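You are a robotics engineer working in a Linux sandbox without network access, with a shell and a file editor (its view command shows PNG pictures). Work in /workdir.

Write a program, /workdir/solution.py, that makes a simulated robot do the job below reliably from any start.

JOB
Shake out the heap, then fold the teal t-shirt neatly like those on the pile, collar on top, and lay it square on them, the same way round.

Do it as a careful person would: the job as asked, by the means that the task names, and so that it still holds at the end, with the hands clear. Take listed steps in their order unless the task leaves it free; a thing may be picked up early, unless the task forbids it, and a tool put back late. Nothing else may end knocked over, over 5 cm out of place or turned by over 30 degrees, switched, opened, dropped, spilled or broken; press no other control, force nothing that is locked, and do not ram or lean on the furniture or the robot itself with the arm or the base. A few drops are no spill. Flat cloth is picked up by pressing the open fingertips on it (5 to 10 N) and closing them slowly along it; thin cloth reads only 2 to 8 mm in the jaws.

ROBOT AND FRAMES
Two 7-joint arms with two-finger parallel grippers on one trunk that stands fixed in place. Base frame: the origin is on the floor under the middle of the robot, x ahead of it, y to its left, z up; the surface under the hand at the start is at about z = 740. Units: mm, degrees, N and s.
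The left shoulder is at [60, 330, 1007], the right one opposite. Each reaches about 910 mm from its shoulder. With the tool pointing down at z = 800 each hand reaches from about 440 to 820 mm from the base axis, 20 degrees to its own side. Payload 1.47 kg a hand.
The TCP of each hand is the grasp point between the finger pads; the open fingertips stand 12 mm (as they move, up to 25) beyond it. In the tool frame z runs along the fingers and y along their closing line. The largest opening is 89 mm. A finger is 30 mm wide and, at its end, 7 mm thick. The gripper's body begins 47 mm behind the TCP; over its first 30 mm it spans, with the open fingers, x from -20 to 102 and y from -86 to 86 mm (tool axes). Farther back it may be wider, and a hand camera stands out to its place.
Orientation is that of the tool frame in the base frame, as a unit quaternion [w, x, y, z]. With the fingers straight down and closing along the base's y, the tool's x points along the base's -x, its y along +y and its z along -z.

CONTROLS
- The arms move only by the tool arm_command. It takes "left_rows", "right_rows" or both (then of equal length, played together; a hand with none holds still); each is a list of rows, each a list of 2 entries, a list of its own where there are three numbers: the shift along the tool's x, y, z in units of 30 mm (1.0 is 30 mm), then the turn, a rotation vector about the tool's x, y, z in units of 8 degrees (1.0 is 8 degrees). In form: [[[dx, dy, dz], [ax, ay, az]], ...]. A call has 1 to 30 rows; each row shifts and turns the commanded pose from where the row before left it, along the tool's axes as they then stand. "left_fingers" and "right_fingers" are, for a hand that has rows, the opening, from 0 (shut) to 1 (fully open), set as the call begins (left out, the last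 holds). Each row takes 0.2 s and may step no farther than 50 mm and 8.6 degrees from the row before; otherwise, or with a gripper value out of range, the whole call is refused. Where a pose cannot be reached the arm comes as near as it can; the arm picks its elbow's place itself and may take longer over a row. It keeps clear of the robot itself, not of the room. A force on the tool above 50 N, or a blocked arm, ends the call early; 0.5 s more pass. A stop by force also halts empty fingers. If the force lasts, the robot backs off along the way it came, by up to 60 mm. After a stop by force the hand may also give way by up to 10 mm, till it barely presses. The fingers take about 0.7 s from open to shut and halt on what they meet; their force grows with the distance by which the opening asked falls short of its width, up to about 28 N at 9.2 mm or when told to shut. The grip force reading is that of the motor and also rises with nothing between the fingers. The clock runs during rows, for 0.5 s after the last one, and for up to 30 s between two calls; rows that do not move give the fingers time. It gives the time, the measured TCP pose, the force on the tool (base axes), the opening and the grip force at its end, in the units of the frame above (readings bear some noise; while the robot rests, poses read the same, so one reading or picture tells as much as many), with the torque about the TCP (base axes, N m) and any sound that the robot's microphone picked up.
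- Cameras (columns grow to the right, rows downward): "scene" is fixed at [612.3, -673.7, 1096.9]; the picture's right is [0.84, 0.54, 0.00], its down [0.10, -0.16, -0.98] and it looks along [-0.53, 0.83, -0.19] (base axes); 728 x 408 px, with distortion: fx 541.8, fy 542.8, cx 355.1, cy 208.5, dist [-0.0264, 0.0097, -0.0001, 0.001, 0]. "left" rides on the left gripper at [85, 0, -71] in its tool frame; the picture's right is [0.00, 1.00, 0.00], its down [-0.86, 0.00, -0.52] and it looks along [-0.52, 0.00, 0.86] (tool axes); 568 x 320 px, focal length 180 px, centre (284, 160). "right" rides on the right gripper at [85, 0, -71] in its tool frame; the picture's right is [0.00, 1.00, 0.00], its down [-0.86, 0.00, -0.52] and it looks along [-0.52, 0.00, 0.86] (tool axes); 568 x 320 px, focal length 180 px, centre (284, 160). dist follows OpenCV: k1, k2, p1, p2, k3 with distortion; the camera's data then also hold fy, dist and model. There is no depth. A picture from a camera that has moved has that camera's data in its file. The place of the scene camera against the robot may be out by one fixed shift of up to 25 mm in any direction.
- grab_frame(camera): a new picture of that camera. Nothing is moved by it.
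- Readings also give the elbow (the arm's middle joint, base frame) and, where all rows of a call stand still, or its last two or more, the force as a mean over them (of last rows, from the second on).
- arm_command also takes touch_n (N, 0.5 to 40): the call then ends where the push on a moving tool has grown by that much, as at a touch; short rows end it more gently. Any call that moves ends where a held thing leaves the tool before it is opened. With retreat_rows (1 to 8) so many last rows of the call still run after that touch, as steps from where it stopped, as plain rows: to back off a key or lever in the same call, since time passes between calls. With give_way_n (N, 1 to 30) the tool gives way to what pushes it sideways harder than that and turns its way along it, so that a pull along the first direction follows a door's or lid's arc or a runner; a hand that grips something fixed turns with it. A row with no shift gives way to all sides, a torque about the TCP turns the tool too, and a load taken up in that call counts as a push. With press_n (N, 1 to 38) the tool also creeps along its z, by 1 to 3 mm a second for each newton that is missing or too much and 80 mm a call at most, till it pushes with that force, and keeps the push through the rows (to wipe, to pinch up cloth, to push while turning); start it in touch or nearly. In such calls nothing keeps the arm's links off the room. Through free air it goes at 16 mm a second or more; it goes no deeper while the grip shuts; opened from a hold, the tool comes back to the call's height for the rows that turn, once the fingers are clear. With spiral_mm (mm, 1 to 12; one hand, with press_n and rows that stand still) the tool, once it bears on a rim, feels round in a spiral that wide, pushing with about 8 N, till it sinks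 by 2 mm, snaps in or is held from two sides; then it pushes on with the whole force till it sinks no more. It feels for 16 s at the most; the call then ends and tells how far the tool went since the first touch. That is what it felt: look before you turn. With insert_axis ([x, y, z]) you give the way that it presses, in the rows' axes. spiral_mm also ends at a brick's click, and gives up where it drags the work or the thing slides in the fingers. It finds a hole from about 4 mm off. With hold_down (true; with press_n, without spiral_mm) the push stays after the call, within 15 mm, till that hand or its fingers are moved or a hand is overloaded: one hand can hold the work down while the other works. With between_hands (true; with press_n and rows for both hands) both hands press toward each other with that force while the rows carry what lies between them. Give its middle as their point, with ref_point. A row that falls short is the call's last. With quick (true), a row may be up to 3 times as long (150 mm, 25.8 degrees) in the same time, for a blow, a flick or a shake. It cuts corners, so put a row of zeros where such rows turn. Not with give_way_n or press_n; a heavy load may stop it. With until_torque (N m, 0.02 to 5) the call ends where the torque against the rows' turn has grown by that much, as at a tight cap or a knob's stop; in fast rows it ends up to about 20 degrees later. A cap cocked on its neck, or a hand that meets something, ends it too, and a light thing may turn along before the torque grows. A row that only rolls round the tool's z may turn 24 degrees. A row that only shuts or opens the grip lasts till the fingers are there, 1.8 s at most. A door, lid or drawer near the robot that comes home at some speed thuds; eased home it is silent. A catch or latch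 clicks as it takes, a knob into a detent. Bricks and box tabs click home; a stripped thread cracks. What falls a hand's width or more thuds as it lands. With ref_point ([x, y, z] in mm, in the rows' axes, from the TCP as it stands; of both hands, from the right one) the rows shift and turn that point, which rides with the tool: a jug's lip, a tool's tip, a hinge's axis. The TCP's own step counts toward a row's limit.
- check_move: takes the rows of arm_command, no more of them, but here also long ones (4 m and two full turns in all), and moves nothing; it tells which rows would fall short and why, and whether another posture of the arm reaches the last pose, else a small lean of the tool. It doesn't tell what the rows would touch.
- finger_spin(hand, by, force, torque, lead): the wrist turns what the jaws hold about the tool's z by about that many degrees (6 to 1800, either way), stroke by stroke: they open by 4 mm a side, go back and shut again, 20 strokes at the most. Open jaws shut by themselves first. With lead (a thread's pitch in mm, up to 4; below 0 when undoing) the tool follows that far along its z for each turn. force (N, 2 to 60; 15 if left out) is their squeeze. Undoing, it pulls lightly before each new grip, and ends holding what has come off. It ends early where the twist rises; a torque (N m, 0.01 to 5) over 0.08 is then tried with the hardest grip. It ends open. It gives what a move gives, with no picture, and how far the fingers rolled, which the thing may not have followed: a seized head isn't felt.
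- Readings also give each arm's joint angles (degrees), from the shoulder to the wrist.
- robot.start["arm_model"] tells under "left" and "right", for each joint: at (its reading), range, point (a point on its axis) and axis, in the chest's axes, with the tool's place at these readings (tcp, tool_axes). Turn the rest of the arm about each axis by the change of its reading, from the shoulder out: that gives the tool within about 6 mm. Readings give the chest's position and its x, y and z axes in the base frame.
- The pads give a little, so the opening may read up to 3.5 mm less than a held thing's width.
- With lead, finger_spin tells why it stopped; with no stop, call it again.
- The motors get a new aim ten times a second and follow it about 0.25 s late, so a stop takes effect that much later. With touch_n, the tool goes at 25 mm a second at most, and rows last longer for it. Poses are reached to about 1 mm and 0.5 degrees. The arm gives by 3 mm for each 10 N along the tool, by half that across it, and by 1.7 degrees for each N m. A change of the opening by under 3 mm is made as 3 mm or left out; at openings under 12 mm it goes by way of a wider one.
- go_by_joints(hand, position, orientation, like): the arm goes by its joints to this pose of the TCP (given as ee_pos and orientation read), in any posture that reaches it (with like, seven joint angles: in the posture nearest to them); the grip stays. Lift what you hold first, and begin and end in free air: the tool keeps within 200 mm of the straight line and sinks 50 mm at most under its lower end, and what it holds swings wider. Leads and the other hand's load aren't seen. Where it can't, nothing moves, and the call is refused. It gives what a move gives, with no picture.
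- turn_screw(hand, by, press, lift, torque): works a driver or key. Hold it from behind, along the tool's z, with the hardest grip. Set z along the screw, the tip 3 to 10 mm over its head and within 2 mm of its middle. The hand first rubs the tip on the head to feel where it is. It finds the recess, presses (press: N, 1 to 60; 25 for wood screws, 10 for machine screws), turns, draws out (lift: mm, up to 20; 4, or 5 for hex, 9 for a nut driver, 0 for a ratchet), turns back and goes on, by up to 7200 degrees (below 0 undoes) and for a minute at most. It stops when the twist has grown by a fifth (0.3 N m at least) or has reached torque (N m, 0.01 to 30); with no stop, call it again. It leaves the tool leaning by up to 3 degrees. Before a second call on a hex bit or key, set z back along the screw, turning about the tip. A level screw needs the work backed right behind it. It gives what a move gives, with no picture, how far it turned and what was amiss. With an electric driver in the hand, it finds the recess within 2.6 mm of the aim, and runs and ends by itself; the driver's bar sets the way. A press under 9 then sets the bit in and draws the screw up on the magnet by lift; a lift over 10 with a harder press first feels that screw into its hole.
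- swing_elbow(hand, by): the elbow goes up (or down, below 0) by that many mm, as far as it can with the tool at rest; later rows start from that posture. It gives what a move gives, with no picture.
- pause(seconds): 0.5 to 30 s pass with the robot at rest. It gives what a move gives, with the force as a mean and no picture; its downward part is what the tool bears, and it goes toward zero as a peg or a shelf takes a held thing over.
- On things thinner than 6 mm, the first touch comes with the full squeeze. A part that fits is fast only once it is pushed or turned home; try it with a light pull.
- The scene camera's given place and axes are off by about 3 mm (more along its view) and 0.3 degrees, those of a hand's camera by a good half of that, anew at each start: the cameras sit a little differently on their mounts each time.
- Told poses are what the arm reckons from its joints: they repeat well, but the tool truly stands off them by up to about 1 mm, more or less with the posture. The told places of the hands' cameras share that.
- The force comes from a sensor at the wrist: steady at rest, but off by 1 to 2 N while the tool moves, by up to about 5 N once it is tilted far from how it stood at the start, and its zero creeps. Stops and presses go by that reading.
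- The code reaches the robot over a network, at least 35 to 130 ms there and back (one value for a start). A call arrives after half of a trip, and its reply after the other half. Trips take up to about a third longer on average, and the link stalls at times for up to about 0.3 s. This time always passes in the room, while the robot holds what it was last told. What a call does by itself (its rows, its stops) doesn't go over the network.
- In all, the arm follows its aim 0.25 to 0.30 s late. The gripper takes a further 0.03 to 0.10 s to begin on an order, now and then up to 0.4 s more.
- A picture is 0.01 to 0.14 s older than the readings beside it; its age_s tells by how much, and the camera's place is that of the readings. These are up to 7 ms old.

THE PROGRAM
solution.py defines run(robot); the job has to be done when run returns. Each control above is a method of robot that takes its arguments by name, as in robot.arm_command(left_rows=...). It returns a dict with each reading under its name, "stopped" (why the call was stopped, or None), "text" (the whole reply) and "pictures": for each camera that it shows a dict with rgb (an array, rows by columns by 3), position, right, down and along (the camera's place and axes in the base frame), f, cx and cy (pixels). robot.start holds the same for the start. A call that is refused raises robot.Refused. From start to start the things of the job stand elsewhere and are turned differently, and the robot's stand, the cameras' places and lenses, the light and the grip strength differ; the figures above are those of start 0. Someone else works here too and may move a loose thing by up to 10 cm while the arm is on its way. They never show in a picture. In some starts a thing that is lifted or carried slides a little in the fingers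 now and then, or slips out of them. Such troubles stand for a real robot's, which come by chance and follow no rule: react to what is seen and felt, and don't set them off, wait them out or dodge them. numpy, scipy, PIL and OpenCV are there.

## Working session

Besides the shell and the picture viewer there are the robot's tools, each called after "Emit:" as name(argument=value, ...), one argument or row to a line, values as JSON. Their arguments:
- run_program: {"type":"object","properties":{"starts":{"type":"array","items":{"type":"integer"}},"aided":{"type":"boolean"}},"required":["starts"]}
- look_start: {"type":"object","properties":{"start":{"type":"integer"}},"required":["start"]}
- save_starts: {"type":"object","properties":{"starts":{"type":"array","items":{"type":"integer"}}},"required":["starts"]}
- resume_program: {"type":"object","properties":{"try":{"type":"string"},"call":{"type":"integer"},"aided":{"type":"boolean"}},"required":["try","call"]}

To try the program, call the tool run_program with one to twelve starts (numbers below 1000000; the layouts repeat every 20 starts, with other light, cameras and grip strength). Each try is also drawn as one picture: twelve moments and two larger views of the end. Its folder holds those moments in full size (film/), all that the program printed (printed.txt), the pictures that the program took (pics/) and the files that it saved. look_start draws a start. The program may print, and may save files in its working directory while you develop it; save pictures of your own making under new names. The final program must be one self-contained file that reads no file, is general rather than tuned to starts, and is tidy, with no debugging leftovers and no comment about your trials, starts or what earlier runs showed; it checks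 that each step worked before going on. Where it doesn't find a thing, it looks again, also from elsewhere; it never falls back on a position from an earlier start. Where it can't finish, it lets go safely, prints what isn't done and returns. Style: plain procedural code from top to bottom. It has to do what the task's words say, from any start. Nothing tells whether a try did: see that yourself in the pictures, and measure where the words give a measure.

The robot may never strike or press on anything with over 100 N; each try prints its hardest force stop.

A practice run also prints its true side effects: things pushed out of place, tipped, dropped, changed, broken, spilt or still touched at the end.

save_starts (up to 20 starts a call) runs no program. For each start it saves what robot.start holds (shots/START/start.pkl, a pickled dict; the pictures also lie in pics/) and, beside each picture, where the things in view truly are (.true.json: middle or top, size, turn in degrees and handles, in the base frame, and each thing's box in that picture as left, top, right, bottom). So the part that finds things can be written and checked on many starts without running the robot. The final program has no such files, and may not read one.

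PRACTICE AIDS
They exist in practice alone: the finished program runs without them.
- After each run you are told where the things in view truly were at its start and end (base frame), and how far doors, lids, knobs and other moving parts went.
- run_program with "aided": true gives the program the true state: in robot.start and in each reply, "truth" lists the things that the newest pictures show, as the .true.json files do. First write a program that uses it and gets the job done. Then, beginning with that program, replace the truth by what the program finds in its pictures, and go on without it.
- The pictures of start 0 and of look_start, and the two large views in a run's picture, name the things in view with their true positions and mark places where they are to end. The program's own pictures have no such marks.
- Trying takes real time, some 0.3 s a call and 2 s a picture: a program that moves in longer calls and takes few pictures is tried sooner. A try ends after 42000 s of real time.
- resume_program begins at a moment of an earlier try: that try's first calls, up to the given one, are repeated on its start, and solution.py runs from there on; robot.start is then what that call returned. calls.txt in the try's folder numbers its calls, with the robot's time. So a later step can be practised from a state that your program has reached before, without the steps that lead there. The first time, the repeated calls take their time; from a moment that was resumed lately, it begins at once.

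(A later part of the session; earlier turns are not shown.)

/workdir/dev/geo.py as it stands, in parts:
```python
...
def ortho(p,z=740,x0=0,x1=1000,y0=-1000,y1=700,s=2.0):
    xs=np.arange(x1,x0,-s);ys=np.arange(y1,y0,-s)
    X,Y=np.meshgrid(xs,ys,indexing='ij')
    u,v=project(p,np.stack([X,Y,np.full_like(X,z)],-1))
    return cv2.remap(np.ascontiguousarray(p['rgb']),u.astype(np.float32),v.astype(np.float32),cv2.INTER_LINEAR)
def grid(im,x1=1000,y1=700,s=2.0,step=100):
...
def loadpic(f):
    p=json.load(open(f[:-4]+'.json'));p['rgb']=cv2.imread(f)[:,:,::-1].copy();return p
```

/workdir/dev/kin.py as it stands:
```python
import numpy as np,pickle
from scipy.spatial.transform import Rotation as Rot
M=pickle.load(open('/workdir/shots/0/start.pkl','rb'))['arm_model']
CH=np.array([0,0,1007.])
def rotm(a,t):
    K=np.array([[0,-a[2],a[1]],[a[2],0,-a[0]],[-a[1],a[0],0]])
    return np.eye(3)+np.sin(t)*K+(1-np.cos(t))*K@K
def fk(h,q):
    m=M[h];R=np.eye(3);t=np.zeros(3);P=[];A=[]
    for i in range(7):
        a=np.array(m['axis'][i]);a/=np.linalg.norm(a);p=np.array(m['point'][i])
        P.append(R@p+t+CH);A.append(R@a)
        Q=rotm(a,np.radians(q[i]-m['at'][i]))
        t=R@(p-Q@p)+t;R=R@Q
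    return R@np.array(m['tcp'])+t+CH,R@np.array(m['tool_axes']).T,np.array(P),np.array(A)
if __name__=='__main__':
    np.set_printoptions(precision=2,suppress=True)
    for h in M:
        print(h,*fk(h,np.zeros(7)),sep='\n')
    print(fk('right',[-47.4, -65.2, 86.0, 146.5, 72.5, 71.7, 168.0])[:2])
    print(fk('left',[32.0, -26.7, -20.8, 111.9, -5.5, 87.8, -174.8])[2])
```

View /workdir/v/b.png

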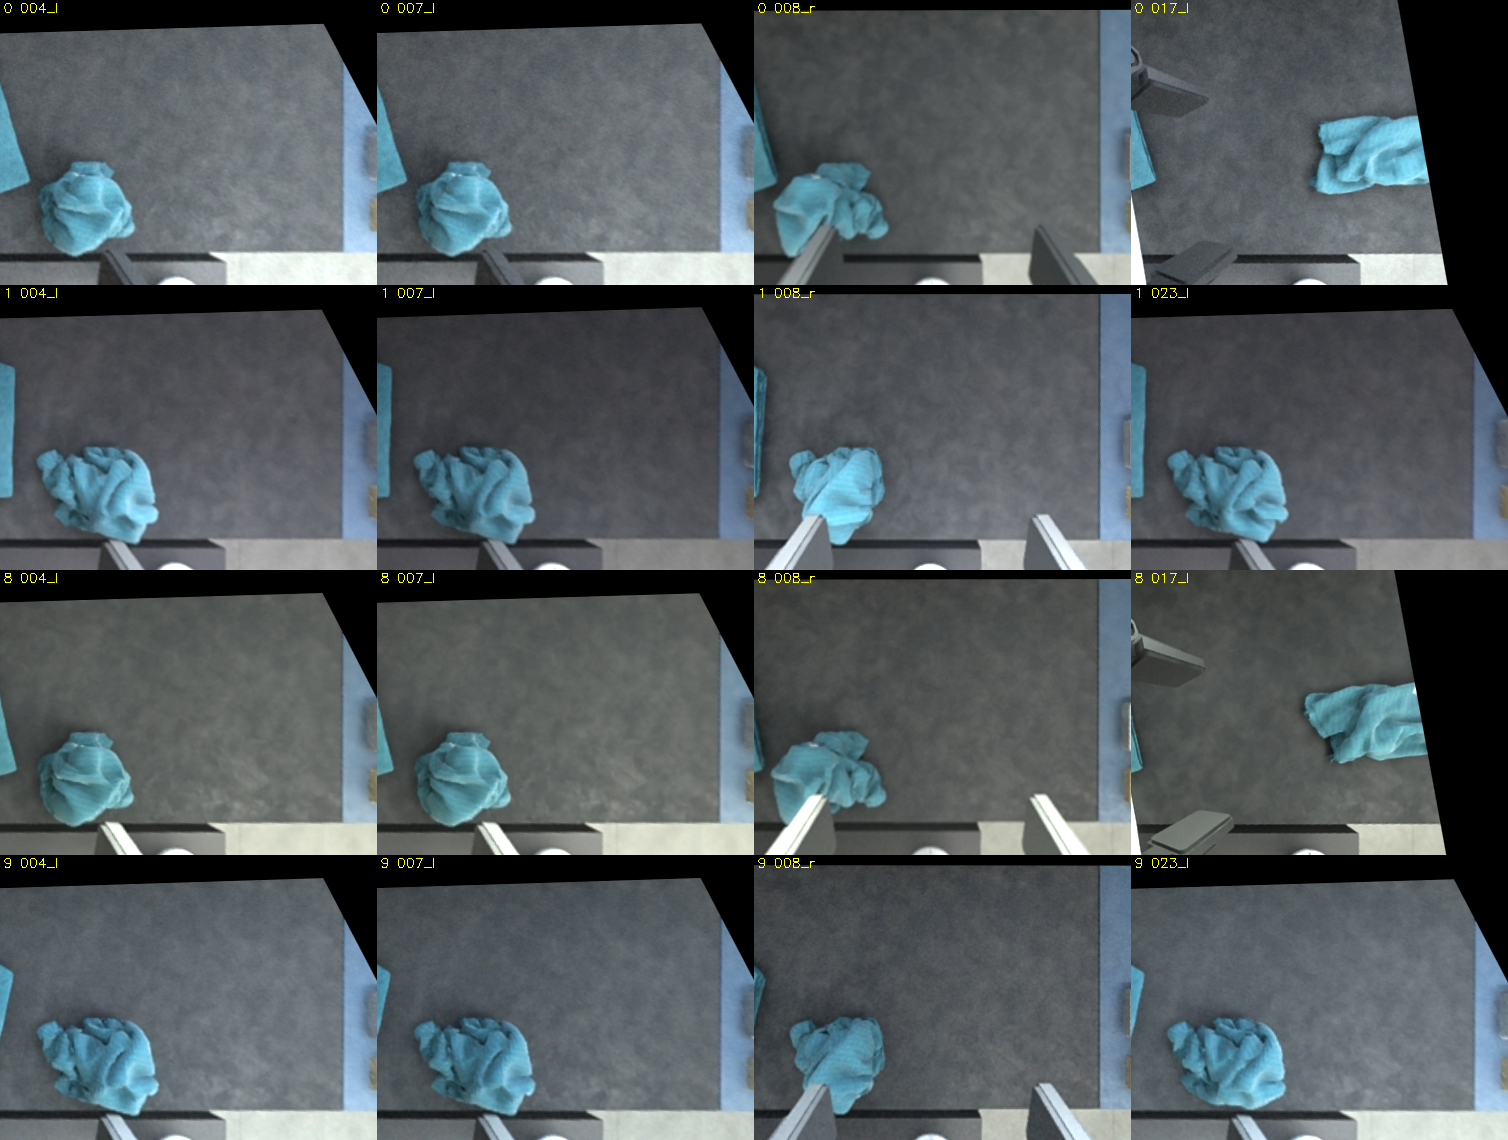

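```bash
cd /workdir/dev; python - <<'E'
import json,glob
for k in range(20):
    t=json.load(open(f'../shots/{k}/pics/000_scene.true.json'))
    t=t if isinstance(t,list) else t.get('things',t)
    for x in t:
        if 'lab' in x['name']:
            f=lambda p:'(%d,%d,%d)'%(p[0],p[1],p[2]-740)
            print(k,{a:b for a,b in x.items() if a in('middle','size','turn')},*map(f,x['own_corners']),f(x['neck']))
E
cat sim.py | head -150
```

```text
0 {} (223,-75,4) (327,-49,2) (237,-193,12) (248,-8,1) (426,-99,5)
1 {} (427,-104,4) (323,-131,2) (414,13,12) (402,-172,1) (224,-81,5)
2 {} (427,-104,4) (323,-131,2) (414,13,12) (402,-172,1) (224,-81,5)
3 {} (223,-75,4) (327,-49,2) (237,-193,12) (248,-8,1) (426,-99,5)
4 {} (427,-104,4) (323,-131,2) (414,13,12) (402,-172,1) (224,-81,5)
5 {} (427,-104,4) (323,-131,2) (414,13,12) (402,-172,1) (224,-81,5)
6 {} (427,-104,4) (323,-131,2) (414,13,12) (402,-172,1) (224,-81,5)
7 {} (427,-104,4) (323,-131,2) (414,13,12) (402,-172,1) (224,-81,5)
8 {} (223,-75,4) (327,-49,2) (237,-193,12) (248,-8,1) (426,-99,5)
9 {} (427,-104,4) (323,-131,2) (414,13,12) (402,-172,1) (224,-81,5)
10 {} (427,-104,4) (323,-131,2) (414,13,12) (402,-172,1) (224,-81,5)
11 {} (427,-104,4) (323,-131,2) (414,13,12) (402,-172,1) (224,-81,5)
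12 {} (427,-104,4) (323,-131,2) (414,13,12) (402,-172,1) (224,-81,5)
13 {} (223,-75,4) (327,-49,2) (237,-193,12) (248,-8,1) (426,-99,5)
14 {} (427,-104,4) (323,-131,2) (414,13,12) (402,-172,1) (224,-81,5)
15 {} (223,-75,4) (327,-49,2) (237,-193,12) (248,-8,1) (426,-99,5)
16 {} (427,-104,4) (323,-131,2) (414,13,12) (402,-172,1) (224,-81,5)
17 {} (427,-104,4) (323,-131,2) (414,13,12) (402,-172,1) (224,-81,5)
18 {} (427,-104,4) (323,-131,2) (414,13,12) (402,-172,1) (224,-81,5)
19 {} (427,-104,4) (323,-131,2) (414,13,12) (402,-172,1) (224,-81,5)
"""Fake robot on the local cloth."""
import sys,pickle,json,copy,time,numpy as np,cv2
sys.path.insert(0,'/workdir/dev');sys.path.insert(0,'/workdir')
import cloth as C
from kin import fk
from fake import ik
from scipy.spatial.transform import Rotation as Rot
HANDS=('left','right')
def tipz(op):return 24.6 if op<50 else 24.6-(op-50)/39*12.6
def spheres(h,q,op):
    p,R,P,A=fk(h,q);S=[]
    el=P[3];wr=P[5];sh=P[1];fl=p-R[:,2]*247
    for t in np.linspace(0,1,6):S.append([*(sh+(el-sh)*t),62])
    a=A[4]*np.sign(A[4]@(wr-el));k=wr-a*((wr-el)@a)
    for t in np.linspace(0,1,7):S.append([*(k+(wr-k)*t),50])
    for z in(-247,-205,-165,-125):S.append([*(p+R[:,2]*z),47])
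    for l in [(0,50,-75,30),(0,-50,-75,30),(85,0,-71,24),(45,0,-95,22)]+[(0,s*(op/2+4),z,12) for s in(-1,1) for z in(-40,-15,10)]:S.append([*(p+R@l[:3]),l[3]])
    return np.array(S)
FIX=np.array([[60,y,z,68] for y in(330,-330) for z in(780,850,920)]+[[-100,0,z,35] for z in range(760,1700,50)],float)
def heap(seed,c):
    r=np.random.RandomState(seed);c.X[:,1]=-300-C.UV[:,0];c.X[:,0]=200+C.UV[:,1]
    for i in range(20):c.step(np.zeros((0,3)))
    while 1:
        c.AI,c.AW=c.under(np.array([r.uniform(220,850),r.uniform(-650,50),742]))
        if len(c.AI):break
    c.AP=np.ascontiguousarray((c.X[c.AI]*c.AW[:,:,None]).sum(1));p0=c.AP[:,:3].copy();d=np.array([430,-250,1600])-p0[0]
    for i in range(700):c.step(p0+d*min(1,i/500))
    w=r.uniform(8,14);a=r.uniform(0,6)
    for i in range(600):t=i/600;c.step(p0+d+[60*t*np.cos(w*t+a),60*t*np.sin(w*t+a),-760*t])
    c.AI=c.AI[:0];c.AW=c.AW[:0];c.AP=c.AP[:0]
    for i in range(300):c.step(np.zeros((0,3)))
    c.X[:,:2]+=np.array([330,-110])-(c.X[:,:2].max(0)+c.X[:,:2].min(0))/2;c.V[:]=0
class Sim:
    class Refused(Exception):pass
    def __init__(s,k,flat=None,verbose=True,**kw):
        s.start=pickle.load(open(f'/workdir/shots/{k%20}/start.pkl','rb'));s.k=k;s.verbose=verbose
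        th=[o for c in('left','scene') for o in json.load(open(f'/workdir/shots/{k%20}/pics/000_{c}.true.json'))['things'] if 'folded' in o['name'] and o['centre'][2]>760][0]
        s.c=C.Cloth(**kw)
        if flat is None:
            f=f'/tmp/heap{k}.npy'
            try:s.c.X=np.load(f)
            except OSError:heap(k,s.c);np.save(f,s.c.X)
        else:s.c.X[:,:3]=flat
        a=np.radians(th['yaw']+90);s.c.PL[:,:3]=[[*th['centre'][:2],0],[np.cos(a),np.sin(a),0],[-np.sin(a),np.cos(a),0]]
        s.q={h:np.array(s.start[h+'_joint angles']) for h in HANDS};s.cmd={h:fk(h,s.q[h])[:2] for h in HANDS};s.pose=dict(s.cmd)
        s.op={h:89. for h in HANDS};s.want=dict(s.op);s.att={h:None for h in HANDS};s.F={h:np.zeros(3) for h in HANDS};s.t=0;s.still=0;s.film=[];s.calls=0;s.warn=[];s.slip=0;s.rng=np.random.RandomState(k)
        s.start['pictures']={c:s.picture(c) for c in HANDS}
    def say(s,*a):
        s.warn.append(a)
        if s.verbose:print('   !! call',s.calls,*a)
    def rep(s,stop=None):
        r={'t':round(s.t,1),'stopped':stop,'text':''}
        for h in HANDS:
            p,R,P,A=fk(h,s.q[h]);x=Rot.from_matrix(R).as_quat()
            r.update({h+'_ee_pos':p.round(1).tolist(),h+'_orientation':[x[3],*x[:3]],h+'_contact_force':s.F[h].round(1).tolist(),h+'_opening':max(s.op[h],4. if s.att[h] else 0),h+'_joint angles':s.q[h].round(1).tolist(),h+'_elbow':P[3].tolist()})
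        return r
    def catch(s,h):
        p,R=s.pose[h];I=[];Wt=[];L=[];n=[];o=s.op[h]/2
        for y in(-o,o):
            for x in(-9,9):
                i,w=s.c.under(p+R@[x,y,tipz(s.op[h])],45);I.append(i);Wt.append(w);n.append(len(i))
        I=np.vstack(I);Wt=np.vstack(Wt)
        if min(n)==0:s.say(h,'pinch layers',n)
        if min(n[0]+n[1],n[2]+n[3])==0:return
        X=(s.c.X[I][:,:,:3]*Wt[:,:,None]).sum(1);L=(X-p)@R;s.att[h]=dict(I=I,W=Wt,L=L,o=s.op[h],uv=(C.UV[I]*Wt[:,:,None]).sum(1));s.relink()
        if s.verbose:print('   pinch',h,'layers',n,'uv',np.unique((s.att[h]['uv']/30).round()*30,axis=0).astype(int).tolist() if max(n)>2 else s.att[h]['uv'].mean(0).round())
    def relink(s):
        a=[s.att[h] for h in HANDS if s.att[h]];c=s.c;s.still=0
        c.AI=np.ascontiguousarray(np.vstack([np.zeros((0,3),np.int64)]+[x['I'] for x in a]));c.AW=np.ascontiguousarray(np.vstack([np.zeros((0,3))]+[x['W'] for x in a]));c.AP=np.ascontiguousarray((c.X[c.AI]*c.AW[:,:,None]).sum(1))
    def tick(s,pose):
        "0.02 s"
        moved=False;old=s.pose;s.pose=pose;tg=[]
        for h in HANDS:
            d=np.clip(s.want[h]-s.op[h],-2.5,2.5);s.op[h]+=d;a=s.att[h]
            if a and d>0 and s.op[h]>10:s.att[h]=None;s.relink()
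            elif a:
                L=a['L'].copy();k=min(1,(s.op[h]+8)/a['o']);L[:,2]-=(1-k)*(L[:,2]-L[:,2].min())*0+(1-k)*2;L[:,1]*=k;tg.append(pose[h][0]+L@pose[h][1].T)
        tg=np.vstack([np.zeros((0,3))]+tg);p0=s.c.AP[:,:3].copy()
        if len(tg) and np.abs(tg-p0).max()>.05:s.still=0
        if s.still<10:
            f=sum(s.c.step(p0+(tg-p0)*(i+1)/5) for i in range(5))/5;j=0
            for h in HANDS:
                n=len(s.att[h]['I']) if s.att[h] else 0;s.F[h]=.7*s.F[h]+.3*f[j:j+n].sum(0);j+=n
                if np.linalg.norm(s.F[h])>9 and s.att[h]:s.say(h,'pulled out');s.att[h]=None;s.relink();break
            s.still=s.still+1 if np.percentile(np.abs(s.c.V[:,:3]).max(1),97)<6 else 0
        s.t+=.02
    def check(s,hs):
        S={h:spheres(h,s.q[h],s.op[h]) for h in HANDS};out={}
        gap=lambda a,b:(np.linalg.norm(a[:,None,:3]-b[:,:3],axis=2)-a[:,None,3]-b[:,3]).min()
        out['arm-arm']=gap(S['left'],S['right'])-20
        for h in hs:
            a=S[h];out[h+' fix']=gap(a[6:],FIX)-10;out[h+' wall']=min(880-(a[:,0]+a[:,3]).max(),500-(a[:,1]+a[:,3]).max())-5
            p,R=fk(h,s.q[h])[:2];tips=np.array([p+R@[x,y,tipz(s.op[h])] for x in(-15,15) for y in(-s.op[h]/2-5,s.op[h]/2+5)])
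            b=np.vstack([np.c_[tips,np.zeros(4)],a[:-6]]);r=b[:,:3]-s.c.PL[0,:3];on=(np.abs(r@s.c.PL[1,:3])<195+b[:,3]*.7)&(np.abs(r@s.c.PL[2,:3])<150+b[:,3]*.7)
            out[h+' floor']=(b[:,2]-b[:,3]-np.where(on,780,740)).min()+4;out[h+' j6']=abs(s.q[h][5])-6;out[h+' self']=gap(a[13:],a[:4])
            out[h+' cloth']=gap(np.vstack([a[:15],FIX]),np.c_[s.c.X[::3,:3],np.zeros(len(s.c.X[::3]))])+8
        return out
    def go_by_joints(s,hand,position,orientation,like=None):
        s.calls+=1;R=Rot.from_quat([*orientation[1:],orientation[0]]).as_matrix();s.q[hand],e=ik(hand,s.q[hand] if like is None else like,np.array(position),R,100)
        assert e<2 and not s.att[hand];s.cmd[hand]=s.pose[hand]=(np.array(position),R);s.t+=3.6;return s.rep()
    def pause(s,seconds):
        for i in range(int(seconds*50)):s.tick(s.pose)
        return s.rep()
    def arm_command(s,left_rows=None,right_rows=None,left_fingers=None,right_fingers=None,quick=False,touch_n=None,press_n=None):
        s.calls+=1;rows={h:r for h,r in zip(HANDS,(left_rows,right_rows)) if r};n=len(next(iter(rows.values())));assert n<=30 and all(len(r)==n for r in rows.values())
        Q=[dict(s.q)];CM=[dict(s.cmd)];T=[0];short={}
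        for i in range(n):
            q=dict(Q[-1]);cm=dict(CM[-1]);dt=.2
            for h in rows:
                d,w=np.array(rows[h][i],float);k=3 if quick else 1
                assert np.linalg.norm(d)*30<=50*k and np.linalg.norm(w)*8<=8.6*k
                p,R=cm[h];cm[h]=(p+R@d*30,R@Rot.from_rotvec(np.radians(w)*8).as_matrix());q[h],e=ik(h,q[h],*cm[h]);short[h]=max(short.get(h,0),e)
                dt=max(dt,np.abs(q[h]-Q[-1][h]).max()/(110 if quick else 60),np.linalg.norm(d)*30/25 if touch_n else 0)
            Q.append(q);CM.append(cm);T.append(T[-1]+dt)
        for h in short:
            if short[h]>3:s.say(h,'short',round(short[h]))
        for h,f in zip(HANDS,(left_fingers,right_fingers)):
            if f is not None:
                assert h in rows and 0<=f<=1
                if f<.05 and s.op[h]>10 and not s.att[h]:s.catch(h)
                s.want[h]=f*89
        ts=np.arange(0,T[-1]+.7,.02);PO={};worst={};F0={h:s.F[h].copy() for h in HANDS};stop=None
        for h in rows:
            FK=[fk(h,q[h])[:2] for q in Q];A=np.array([np.r_[p,R.ravel(),q[h]] for (p,R),q in zip(FK,Q)]);A=np.array([np.interp(ts,T,a) for a in A.T]).T
            A=np.vstack([A[:1]]*20+[A]);ker=np.hanning(22)[1:-1];ker/=ker.sum();PO[h]=np.array([np.convolve(a,ker,'valid') for a in A.T]).T
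        drop=s.rng.uniform(0,T[-1]) if s.rng.rand()<s.slip else -1
        for j,t in enumerate(ts):
            pose=dict(s.pose)
            for h in rows:
                u,_,v=np.linalg.svd(PO[h][j,3:12].reshape(3,3));pose[h]=(PO[h][j,:3],u@v);s.q[h]=PO[h][j,12:]
            s.tick(pose)
            if j%8==0:
                for k,v in s.check(rows).items():worst[k]=min(worst.get(k,99),v)
            if touch_n and any(np.linalg.norm(s.F[h]-F0[h])>touch_n for h in rows):stop='force changed';break
            hs=[h for h in rows if s.att[h] and s.op[h]<5]
            if 0<drop<t and hs:h=hs[s.rng.randint(len(hs))];s.att[h]=None;s.relink();stop='the held thing left the tool';s.say(h,'SLIP');break
        s.cmd=dict(s.pose) if stop else CM[-1]
        for j in range(12):s.tick(s.pose)
        while any(abs(s.op[h]-s.want[h])>.1 for h in HANDS) and not any(np.abs(np.array(r)).max()>0 for r in rows.values()):s.tick(s.pose)
        bad={k:round(v) for k,v in worst.items() if v<0}
        if bad:s.say(bad,{h:s.q[h].round().tolist() for h in rows})
        s.frame();return s.rep(stop)
    def frame(s):s.film.append((s.calls,s.t,s.c.X.copy(),dict(s.pose),s.still))
    def picture(s,h):
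        p,R=s.pose[h];cam=dict(position=p+R@[85,0,-71],right=R[:,1],down=R@[-.8565,0,-.516],along=R@[-.516,0,.8565],f=180.2,cx=284.,cy=160.)
        im,_=C.render(s.c.X,cam,s.c.PL);o=HANDS[1-HANDS.index(h)]
        for x in np.vstack([spheres(o,s.q[o],s.op[o]),FIX]):
            d=x[:3]-cam['position'];z=d@cam['along']
            if z>x[3]:cv2.circle(im,(int(284+180*(d@cam['right'])/z),int(160+180*(d@cam['down'])/z)),int(180*x[3]/z),(200,200,200),-1)
        for g in(-1,1):
```

```bash
cd /workdir/dev; python - <<'E'
from geo import *
import glob
ims=[]
for k in (0,1):
    row=[]
    for f in (f'../runs/007_start{k}/pics/004_left.png',f'../runs/007_start{k}/pics/008_right.png',f'../shots/{k}/pics/000_left.png',f'../shots/{k}/pics/000_right.png'):
        im=ortho(loadpic(f),748,150,500,-300,100,0.9);im=np.clip(im*1.3,0,255).astype(np.uint8);row.append(grid(im,500,100,0.9,50))
    ims.append(np.hstack(row))
cv2.imwrite('../v/a.png',np.vstack(ims)[:,:,::-1])
row=[]
for k in (0,3,8):
    for f in sorted(glob.glob(f'../runs/007_start{k}/pics/*scene.png'))[1:3]: row.append(cv2.imread(f))
cv2.imwrite('../v/b.png',np.vstack([np.hstack(row[i:i+2]) for i in (0,2,4)]))
E
sed -n 1,60p ../runs/007_start8/log.txt | cut -c1-250; sed -n 150,200p sim.py; cat kin.py fake.py | head -80
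```

```text
vary 8 0.45 False
#1 t=4.2 w=11 _run_code/start_posture n=0 
     l [434.1, 192.5, 1234.6] err [0. 0. 0.] F [0.0, 0.1, -0.2] op 88.8 J [20, -21, 0, 98, 0, 88, 20] ey 348
     r [341.8, -190.9, 1125.0] err [0. 0. 0.] F [0.2, 0.0, -0.3] op 88.8 J [67, -36, -26, 118, -15, 94, -136] ey -460
#2 t=7.7 w=21 _run_code/start_posture n=0 
     l [434.2, 192.4, 1234.2] err [0. 0. 0.] F [0.0, 0.1, 0.1] op 88.8 J [20, -21, 0, 98, 0, 88, 20] ey 348
     r [452.7, -330.4, 1248.6] err [0. 0. 0.] F [-0.7, 0.1, -0.2] op 88.8 J [1, -22, -1, 97, 0, 88, 0] ey -332
#3 pic left
   TRUTH {"centre": [317.0, -67.0, 784.0], "corners": [[226.0, 4.0, 743.0], [251.0, -213.0, 747.0], [426.0, -139.0, 750.0], [380.0, 8.0, 801.0]], "top_z": 884.0, "own_corners": [[223.0, -75.0, 744.0], [327.0, -49.0, 742.0], [237.0, -193.0, 752.0], [2
NOTE 7.7 pile [484.1 267.8  13.5] 0.8
#4 t=9.2 w=29 survey/raise_hands n=2 
     l [433.7, 192.3, 1323.5] err [-0. -0. -1.] F [0.4, -0.6, 0.0] op 88.8 J [20, -10, 1, 70, 0, 105, 20] ey 329
     r [452.9, -330.2, 1338.5] err [ 0.  0. -0.] F [-0.6, -0.1, -0.3] op 88.8 J [1, -10, -1, 68, 0, 105, 0] ey -331
#5 t=10.2 w=32 survey/raise_hands n=1 
     l [434.4, 192.3, 1233.6] err [ 0.  0. -0.] F [0.5, -0.4, -0.3] op 88.8 J [19, -21, 1, 98, 0, 88, 20] ey 347
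     r [453.0, -329.5, 1248.0] err [ 0.  0. -1.] F [0.0, -0.1, 0.0] op 88.8 J [1, -22, 0, 97, 0, 88, 0] ey -331
#6 pic left
#7 pic right
NOTE 10.2 pile [484.1 267.8  13.5] 0.79
#8 t=13.2 w=109 shake_out/pinch n=6 
     r [271.0, -184.3, 814.3] err [-1. -1.  1.] F [0.0, 0.0, -0.4] op 40.0 J [12, -22, 22, 165, 18, 44, 19] ey -324
#9 t=16.0 w=292 shake_out/pinch n=5 stopped in row 5 (right hand): the force on the tool changed by as much as was asked; the commanded pose now lies on the row's line, as far along as the tool got
     r [273.1, -182.4, 772.6] err [1. 1. 6.] F [0.0, -0.3, 2.9] op 40.4 J [11, -12, 24, 166, 17, 32, 19] ey -311
#10 t=17.3 w=387 shake_out/pinch n=1 
     r [273.3, -182.4, 773.7] err [0. 0. 1.] F [-0.2, 0.3, 6.2] op 6.0 J [11, -12, 24, 166, 17, 32, 19] ey -311
#11 t=24.3 w=768 shake_out/hang_and_trail n=23 
     r [407.7, -81.6, 1640.1] err [-2.  2. -3.] F [-2.6, -1.8, -1.6] op 5.6 J [10, -16, 15, 62, 14, 50, -6] ey -322
#12 pic scene
   TRUTH {"centre": [434.0, -40.0, 1316.0], "corners": [[348.0, -26.0, 1126.0], [414.0, -150.0, 1438.0], [514.0, -35.0, 1141.0], [447.0, 42.0, 1095.0]], "top_z": 1675.0, "own_corners": [[391.0, -93.0, 968.0], [459.0, 17.0, 1197.0], [426.0, -79.0, 160
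#13 t=28.1 w=974 shake_out/hang_and_trail n=15 
     l [397.4, -94.7, 1089.9] err [0. 0. 1.] F [0.0, 0.3, 0.3] op 88.8 J [44, -10, 2, 120, 32, 41, -53] ey 327
     r [428.9, -720.6, 1036.7] err [-1. -1.  2.] F [-0.2, 0.3, 1.4] op 5.2 J [-21, 13, -29, 92, 7, 77, -5] ey -394
#14 pic left
   TRUTH {"centre": [454.0, -564.0, 805.0], "corners": [[346.0, -385.0, 750.0], [418.0, -734.0, 957.0], [514.0, -704.0, 827.0], [517.0, -322.0, 745.0]], "top_z": 1024.0, "own_corners": [[346.0, -385.0, 750.0], [507.0, -488.0, 758.0], [400.0, -701.0, 
#15 t=29.4 w=1051 shake_out/release n=1 
     r [429.9, -719.2, 1034.3] err [ 1.  1. -2.] F [-0.3, -0.1, -0.1] op 26.4 J [-21, 13, -29, 92, 7, 77, -4] ey -393
#16 t=31.8 w=1111 _run_code/shake_out n=4 
     l [435.7, 190.8, 1232.8] err [ 2. -1. -1.] F [0.1, -0.1, 0.3] op 88.8 J [18, -21, 2, 98, 1, 88, 20] ey 345
     r [430.6, -719.4, 1143.9] err [ 1. -0. -0.] F [-0.1, 0.1, -0.4] op 26.4 J [-25, 17, -29, 68, 9, 97, -5] ey -408
#17 t=34.8 w=1165 shake_out/pinch n=8 
     r [490.2, -348.2, 786.1] err [-1. -1. -0.] F [0.1, -0.2, 0.1] op 40.4 J [4, 12, -6, 137, 2, 32, -79] ey -328
#18 t=35.9 w=1217 shake_out/pinch n=2 
     r [493.7, -347.8, 767.7] err [ 2. -0.  3.] F [-0.7, -0.1, 6.6] op 40.8 J [3, 15, -5, 137, 3, 28, -79] ey -328
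#19 t=37.5 w=1315 shake_out/pinch n=1 
     r [494.5, -347.8, 768.1] err [ 1. -0.  0.] F [0.1, -0.6, 7.2] op 6.0 J [3, 15, -5, 136, 3, 29, -79] ey -328
#20 t=44.4 w=1683 shake_out/hang_and_trail n=23 
     r [413.9, -84.7, 1640.6] err [ 4. -1. -2.] F [-2.6, -1.6, -1.4] op 5.2 J [8, -15, 16, 61, 16, 51, -7] ey -319
#21 pic scene
   TRUTH {"centre": [436.0, -78.0, 1261.0], "corners": [[327.0, -40.0, 1009.0], [436.0, -199.0, 1042.0], [543.0, -66.0, 1117.0], [432.0, 19.0, 963.0]], "top_z": 1668.0, "own_corners": [[446.0, 4.0, 1151.0], [440.0, 3.0, 910.0], [446.0, -102.0, 964.0]
#22 t=49.0 w=1877 shake_out/hang_and_trail n=15 
     l [395.4, -94.3, 1091.0] err [-2.  1.  2.] F [0.4, -0.1, -0.1] op 88.8 J [43, -10, 3, 120, 33, 42, -54] ey 328
     r [430.6, -721.7, 1035.2] err [ 1. -2.  1.] F [0.2, -0.1, -0.6] op 5.2 J [-23, 13, -27, 91, 6, 77, -4] ey -396
#23 pic left
   TRUTH {"centre": [412.0, -527.0, 805.0], "corners": [[328.0, -305.0, 751.0], [420.0, -741.0, 995.0], [455.0, -738.0, 1007.0], [444.0, -210.0, 751.0]], "top_z": 1027.0, "own_corners": [[536.0, -460.0, 755.0], [447.0, -217.0, 742.0], [451.0, -374.0,
NOTE 49.0 corner [ 435.3 -238.9  740. ]
#24 t=51.6 w=1997 lay_diagonal/pinch n=5 
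     l [434.2, -239.9, 787.2] err [-1. -1.  1.] F [0.0, -0.4, 0.4] op 40.0 J [56, 54, 0, 65, 0, 60, -3] ey 106
#25 t=52.7 w=2045 lay_diagonal/pinch n=2 
     l [434.9, -239.5, 766.6] err [-0. -1.  2.] F [0.4, -0.9, 3.7] op 40.0 J [56, 56, 0, 66, 0, 58, -4] ey 103
#26 t=55.0 w=2238 lay_diagonal/pinch n=1 
        for g in(-1,1):
            P=np.array([[x,g*(s.op[h]/2+y),z] for x in(-15,15) for y,z in((0,tipz(s.op[h])),(7,tipz(s.op[h])),(0,-47),(25,-47))])-[85,0,-71];z=P@[-.516,0,.8565]
            cv2.fillConvexPoly(im,cv2.convexHull(np.c_[284+180*P[:,1]/z,160+180*(P@[-.8565,0,-.516])/z].astype(np.int32)),(70,70,72))
        cv2.fillConvexPoly(im,np.array([[90,320],[150,250],[418,250],[478,320]]),(220,220,220))
        im=np.clip(cv2.GaussianBlur(im,(0,0),.7)+s.rng.normal(0,2,im.shape),0,255).astype(np.uint8)
        return dict(cam,rgb=im)
    def grab_frame(s,camera):
        for j in range(6):s.tick(s.pose)
        return dict(text="",stopped=None,pictures={camera:s.picture(camera)})
    def where(s,u,h):
        k=np.argsort(np.linalg.norm(C.UV-[u,h],axis=1)+(C.SIDE==0)*99)[:4];A=np.c_[C.UV[k],np.ones(4)];return np.array([u,h,1])@np.linalg.lstsq(A,s.c.X[k,:3],rcond=None)[0]
    def sheet(s,f,frames=None,cols=5,side=True):
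        ims=[];last=None
        for n,t,X,pose,still in (s.film if frames is None else frames):
            if frames is None and last is not None and np.abs(X-last).max()<25:continue
            last=X
            if X[:,2].max()>1000 and side:
                e=np.array([1500.,-1100,1400]);a=np.array([480,-250,1130])-e;a/=np.linalg.norm(a);r=np.cross(a,[0,0,1]);r/=np.linalg.norm(r)
                im=C.render(X,dict(position=e,along=a,right=r,down=np.cross(a,r),f=310,cx=160,cy=100),s.c.PL,320,200)[0]
            else:
                im=C.render(X,None,s.c.PL,320,200,(900,480,4))[0]
                for h in HANDS:cv2.circle(im,(int((480-pose[h][0][1])/4),int((900-pose[h][0][0])/4)),3,(255,80,80) if h=='left' else (255,255,0),1)
            cv2.putText(im,f'{n} t{t:.0f}',(3,12),0,.4,(255,255,255),1);im[-1]=0;im[:,-1]=0;ims.append(im)
        while len(ims)%cols:ims.append(ims[0]*0)
        cv2.imwrite(f,np.vstack([np.hstack(ims[i:i+cols]) for i in range(0,len(ims),cols)])[:,:,::-1])
    def score(s):
        X=s.c.X;r=X[:,:3]-s.c.PL[0,:3];a=r@s.c.PL[1,:3];b=r@s.c.PL[2,:3];k=np.argmin(np.linalg.norm(C.UV-[0,588],axis=1)+(C.SIDE==0)*99);j=np.argmin(np.linalg.norm(C.UV-[0,500],axis=1)+(C.SIDE!=1)*99)
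        near=np.hypot(*(X[:,:2]-X[j,:2]).T)<20
        return dict(collar=round(a.max()-186),fold=round(a.min()+186),left=round(b.max()-143),right=round(b.min()+143),neck=round(b[k]),up=bool(X[j,2]>X[near,2].max()-6),top=round(X[:,2].max()-780),low=round(X[:,2].min()-780))
def flatshirt(x,y,az,up=1):
    "hem middle at x,y; collar toward az"
    a=np.radians(az);d=np.array([np.cos(a),np.sin(a)]);n=np.array([d[1],-d[0]])*up
    return np.c_[[x,y]+np.outer(C.UV[:,1],d)+np.outer(C.UV[:,0],n),744+up*np.array([-1.5,1.5,0])[C.SIDE]]
import numpy as np,pickle
from scipy.spatial.transform import Rotation as Rot
M=pickle.load(open('/workdir/shots/0/start.pkl','rb'))['arm_model']
CH=np.array([0,0,1007.])
def rotm(a,t):
    K=np.array([[0,-a[2],a[1]],[a[2],0,-a[0]],[-a[1],a[0],0]])
    return np.eye(3)+np.sin(t)*K+(1-np.cos(t))*K@K
def fk(h,q):
    m=M[h];R=np.eye(3);t=np.zeros(3);P=[];A=[]
    for i in range(7):
        a=np.array(m['axis'][i]);a/=np.linalg.norm(a);p=np.array(m['point'][i])
        P.append(R@p+t+CH);A.append(R@a)
        Q=rotm(a,np.radians(q[i]-m['at'][i]))
        t=R@(p-Q@p)+t;R=R@Q
    return R@np.array(m['tcp'])+t+CH,R@np.array(m['tool_axes']).T,np.array(P),np.array(A)
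if __name__=='__main__':
    np.set_printoptions(precision=2,suppress=True)
    for h in M:
        print(h,*fk(h,np.zeros(7)),sep='\n')
    print(fk('right',[-47.4, -65.2, 86.0, 146.5, 72.5, 71.7, 168.0])[:2])
    print(fk('left',[32.0, -26.7, -20.8, 111.9, -5.5, 87.8, -174.8])[2])
import sys,pickle,numpy as np,json
sys.path.insert(0,'/workdir/dev');sys.path.insert(0,'/workdir')
from kin import fk
from scipy.spatial.transform import Rotation as Rot
LIM=np.array([[-175,175],[-116,118],[-175,175],[-3,181],[-175,175],[-95,178],[-175,175]],float)
def ik(h,q,p,R,it=30):
    q=np.array(q,float)
    for i in range(it):
        t,Q,P,A=fk(h,q);e=np.r_[p-t,300*Rot.from_matrix(R@Q.T).as_rotvec()]
        if np.linalg.norm(e)<.2 and i:break
        J=np.vstack([np.cross(A,t-P).T,300*A.T]);d=J.T@np.linalg.solve(J@J.T+100*np.eye(6),e)
        if i==0:n=np.linalg.svd(J)[2][-1];d+=n*np.clip(-.15*n@np.radians(q*[0,0,1,0,.3,0,0]),-.05,.05)
        d*=min(1,.2/np.abs(d).max());q=np.clip(q+np.degrees(d),LIM[:,0],LIM[:,1])
    return q,np.linalg.norm(e)
class Fake:
    class Refused(Exception):pass
    def __init__(s,k):
        s.start=pickle.load(open(f'/workdir/shots/{k}/start.pkl','rb'));s.start['truth']=json.load(open(f'/workdir/shots/{k}/pics/000_left.true.json'))['things']
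        s.q={h:np.array(s.start[h+'_joint angles']) for h in('left','right')};s.c={h:fk(h,s.q[h])[:2] for h in s.q};s.t=0
    def rep(s):
        r={'t':round(s.t,1),'stopped':None}
        for h in s.q:
            p,R,P,A=fk(h,s.q[h]);x=Rot.from_matrix(R).as_quat()
            r.update({h+'_ee_pos':p.round().tolist(),h+'_orientation':[x[3],*x[:3]],h+'_contact_force':0,h+'_opening':3,h+'_joint angles':s.q[h].round().tolist()})
        return r
    def go_by_joints(s,hand,position,orientation,like):
        R=Rot.from_quat([*orientation[1:],orientation[0]]).as_matrix();s.q[hand],e=ik(hand,like,np.array(position),R,100);s.c[hand]=(np.array(position),R);s.t+=3.6;return s.rep()
    def arm_command(s,**a):
        for h in s.q:
            rows=a.get(h+'_rows',[]);worst=0;ymax=0;j6=99;dq=0
            for d,w in rows:
                k=3 if a.get('quick') else 1
                assert np.linalg.norm(d)*30<=50*k and np.linalg.norm(w)*8<=8.6*k
                p,R=s.c[h];s.c[h]=(p+R@d*30,R@Rot.from_rotvec(np.radians(w)*8).as_matrix())
                q0=s.q[h];s.q[h],e=ik(h,s.q[h],*s.c[h]);worst=max(worst,e);ymax=max(ymax,fk(h,s.q[h])[2][2:,1].max());j6=min(j6,s.q[h][5]);dq=max(dq,np.abs(q0-s.q[h]).max());n=len(rows)
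            if rows and (worst>2 or ymax>385 or j6<8 or dq>25): print('  !!',h,'short',round(worst),'ymax',round(ymax),'j6',round(j6),'dq',round(dq))
        s.t+=n*.22+1;return s.rep()
    def grab_frame(s,camera): return {'pictures':s.start['pictures']}
```

View /workdir/v/a.png

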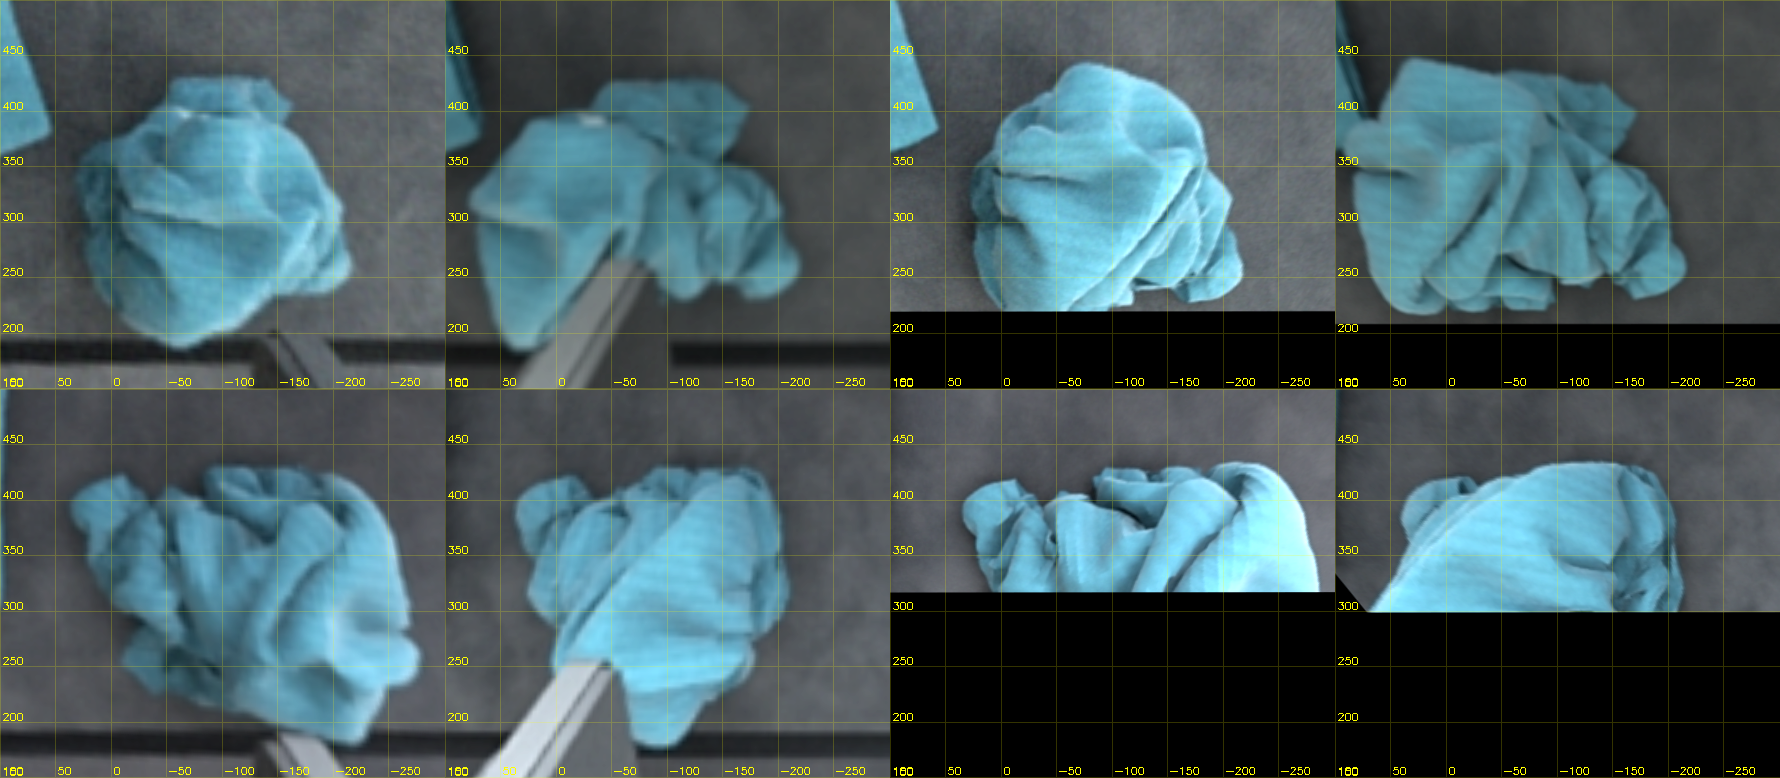

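```bash
cd /workdir/dev; head -c 1500 ../runs/007_start11/calls.txt; echo; tail -c 600 ../runs/007_start11/calls.txt; for k in 1 2 5 7 9 10 11; do echo == $k; grep -A1 'pinch n=1' ../runs/007_start$k/log.txt | grep ' r ' | head -4 | cut -c1-120; done
```

```text
1 4.0 s go_by_joints
2 7.4 s go_by_joints
3 7.5 s grab_frame
4 8.9 s arm_command
5 9.9 s arm_command
6 10.0 s grab_frame
7 10.1 s grab_frame
8 12.4 s arm_command
9 14.8 s arm_command
10 16.0 s arm_command
11 17.8 s arm_command
12 20.4 s arm_command
13 21.8 s arm_command
14 23.1 s arm_command
15 24.1 s arm_command
16 25.5 s arm_command
17 26.6 s arm_command
18 28.9 s arm_command
19 29.0 s grab_frame
20 29.1 s grab_frame
21 31.2 s arm_command
22 33.9 s arm_command
23 35.9 s arm_command
24 42.7 s arm_command
25 42.7 s grab_frame
26 46.5 s arm_command
27 46.6 s grab_frame
28 47.6 s arm_command
29 49.7 s arm_command
30 52.7 s arm_command
31 53.7 s arm_command
32 56.1 s arm_command
33 62.8 s arm_command
34 62.8 s grab_frame
35 67.2 s arm_command
36 67.3 s grab_frame
37 68.9 s arm_command
38 70.1 s arm_command
39 72.1 s arm_command
40 75.1 s arm_command
41 79.1 s arm_command
42 85.5 s arm_command
43 86.5 s arm_command
44 87.4 s arm_command
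45 89.6 s arm_command
46 89.7 s grab_frame
47 91.5 s arm_command
48 92.7 s arm_command
49 98.3 s arm_command
50 101.7 s arm_command
51 104.5 s arm_command
52 110.7 s arm_command
53 111.8 s arm_command
54 112.8 s arm_command
55 114.2 s arm_command
56 115.6 s arm_command
57 116.6 s arm_command
58 117.6 s arm_command

32 56.1 s arm_command
33 62.8 s arm_command
34 62.8 s grab_frame
35 67.2 s arm_command
36 67.3 s grab_frame
37 68.9 s arm_command
38 70.1 s arm_command
39 72.1 s arm_command
40 75.1 s arm_command
41 79.1 s arm_command
42 85.5 s arm_command
43 86.5 s arm_command
44 87.4 s arm_command
45 89.6 s arm_command
46 89.7 s grab_frame
47 91.5 s arm_command
48 92.7 s arm_command
49 98.3 s arm_command
50 101.7 s arm_command
51 104.5 s arm_command
52 110.7 s arm_command
53 111.8 s arm_command
54 112.8 s arm_command
55 114.2 s arm_command
56 115.6 s arm_command
57 116.6 s arm_command
58 117.6 s arm_command
== 1
     r [203.8, -93.2, 765.0] err [-0.  0.  0.] F [0.2, 0.2, 0.7] op 0.0 J [10, -14, 57, 167, 30, 23, 38] ey -294
     r [203.2, -94.5, 765.0] err [ 0. -0.  0.] F [0.0, 0.1, 0.0] op 0.0 J [10, -14, 58, 167, 31, 24, 38] ey -294
     r [387.3, 4.4, 773.5] err [1. 0. 1.] F [0.6, 0.2, 4.7] op 6.9 J [15, 22, 30, 129, -19, 34, 59] ey -266
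     r [425.3, -300.9, 767.9] err [ 1. -0.  1.] F [0.9, 0.1, 7.7] op 5.0 J [1, 5, 3, 151, 0, 24, -70] ey -326
== 2
     r [202.1, -93.3, 766.5] err [-0. -0.  0.] F [0.2, -0.4, 3.3] op 0.0 J [18, -13, 48, 168, 24, 23, 18] ey -302
     r [202.0, -93.7, 767.1] err [-0.  1.  2.] F [-0.1, -0.7, 6.3] op 0.0 J [18, -13, 48, 168, 25, 23, 18] ey -303
     r [395.7, -13.8, 768.6] err [ 0. -0.  1.] F [0.6, 0.4, 2.9] op 4.0 J [15, 21, 28, 130, -17, 32, 55] ey -269
     r [412.4, -281.1, 768.2] err [ 1. -0.  1.] F [1.0, -1.3, 6.4] op 4.8 J [5, 3, 3, 153, -1, 24, -66] ey -321
== 5
     r [201.7, -91.2, 764.4] err [ 0. -0.  0.] F [-0.3, -0.3, -0.1] op 0.0 J [10, -13, 57, 167, 30, 23, 39] ey -294
     r [201.2, -92.3, 764.9] err [ 0. -0.  0.] F [-0.5, 0.4, -0.1] op 0.0 J [9, -14, 59, 167, 31, 24, 38] ey -292
     r [387.1, 6.8, 773.0] err [ 0. -0.  1.] F [0.2, -0.4, 4.8] op 6.3 J [15, 22, 30, 128, -20, 34, 59] ey -265
     r [415.9, -303.3, 767.2] err [ 2. -0.  0.] F [-0.5, -0.2, 6.9] op 4.0 J [2, 4, 2, 153, 0, 23, -70] ey -325
== 7
     r [199.4, -95.7, 766.4] err [ 0. -0.  0.] F [0.0, 0.1, 1.9] op 0.0 J [19, -13, 47, 167, 26, 24, 16] ey -304
     r [199.3, -96.3, 765.1] err [-0. -0. -0.] F [-0.3, 0.3, 0.1] op 0.0 J [18, -12, 47, 167, 24, 24, 17] ey -302
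     r [391.3, -2.6, 770.5] err [ 1. -0.  0.] F [0.0, -0.3, 3.4] op 7.2 J [15, 22, 29, 129, -19, 33, 58] ey -267
     r [420.0, -302.7, 767.6] err [1. 0. 1.] F [-0.8, -0.4, 6.3] op 4.0 J [2, 4, 3, 152, -1, 24, -70] ey -326
== 9
     r [204.0, -97.7, 766.9] err [-0. -0.  0.] F [0.3, 0.3, 1.5] op 0.0 J [18, -13, 46, 168, 25, 24, 17] ey -304
     r [203.9, -97.5, 765.0] err [-0. -0.  0.] F [-0.2, -0.1, 0.1] op 0.0 J [18, -12, 46, 167, 24, 24, 18] ey -302
     r [382.8, 8.3, 773.3] err [1. 0. 1.] F [0.4, -0.1, 4.5] op 4.8 J [16, 21, 30, 129, -19, 33, 60] ey -263
     r [429.5, -276.5, 767.5] err [ 1. -0.  0.] F [0.8, -0.5, 5.7] op 4.8 J [3, 6, 5, 149, -1, 24, -66] ey -321
== 10
     r [203.2, -96.7, 766.1] err [0. 1. 0.] F [0.5, -0.1, 3.8] op 0.0 J [17, -12, 47, 167, 24, 24, 18] ey -301
     r [201.3, -98.3, 764.5] err [-0. -0.  0.] F [-0.3, 0.1, 0.6] op 0.0 J [18, -12, 47, 167, 25, 24, 17] ey -302
     r [392.9, -5.7, 770.7] err [ 0. -0.  0.] F [-0.1, -0.6, 3.0] op 5.2 J [15, 21, 29, 129, -19, 34, 58] ey -267
     r [442.2, -285.4, 767.4] err [ 1. -0.  1.] F [0.0, -0.5, 5.9] op 4.8 J [2, 8, 5, 147, -2, 25, -67] ey -323
== 11
     r [206.9, -95.5, 764.6] err [-0.  0.  0.] F [-0.1, 0.1, 0.1] op 0.0 J [10, -14, 56, 167, 31, 23, 36] ey -294
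     r [206.6, -96.5, 764.4] err [-0. -0.  0.] F [0.0, -0.1, 0.4] op 0.0 J [9, -14, 57, 167, 30, 24, 37] ey -293
     r [385.4, 8.8, 772.4] err [-0. -0.  1.] F [0.4, 0.2, 2.6] op 4.3 J [15, 22, 31, 128, -20, 34, 60] ey -265
     r [436.9, -250.5, 768.6] err [0. 1. 1.] F [-1.4, 0.4, 8.9] op 4.3 J [4, 8, 8, 147, -2, 25, -62] ey -317
```

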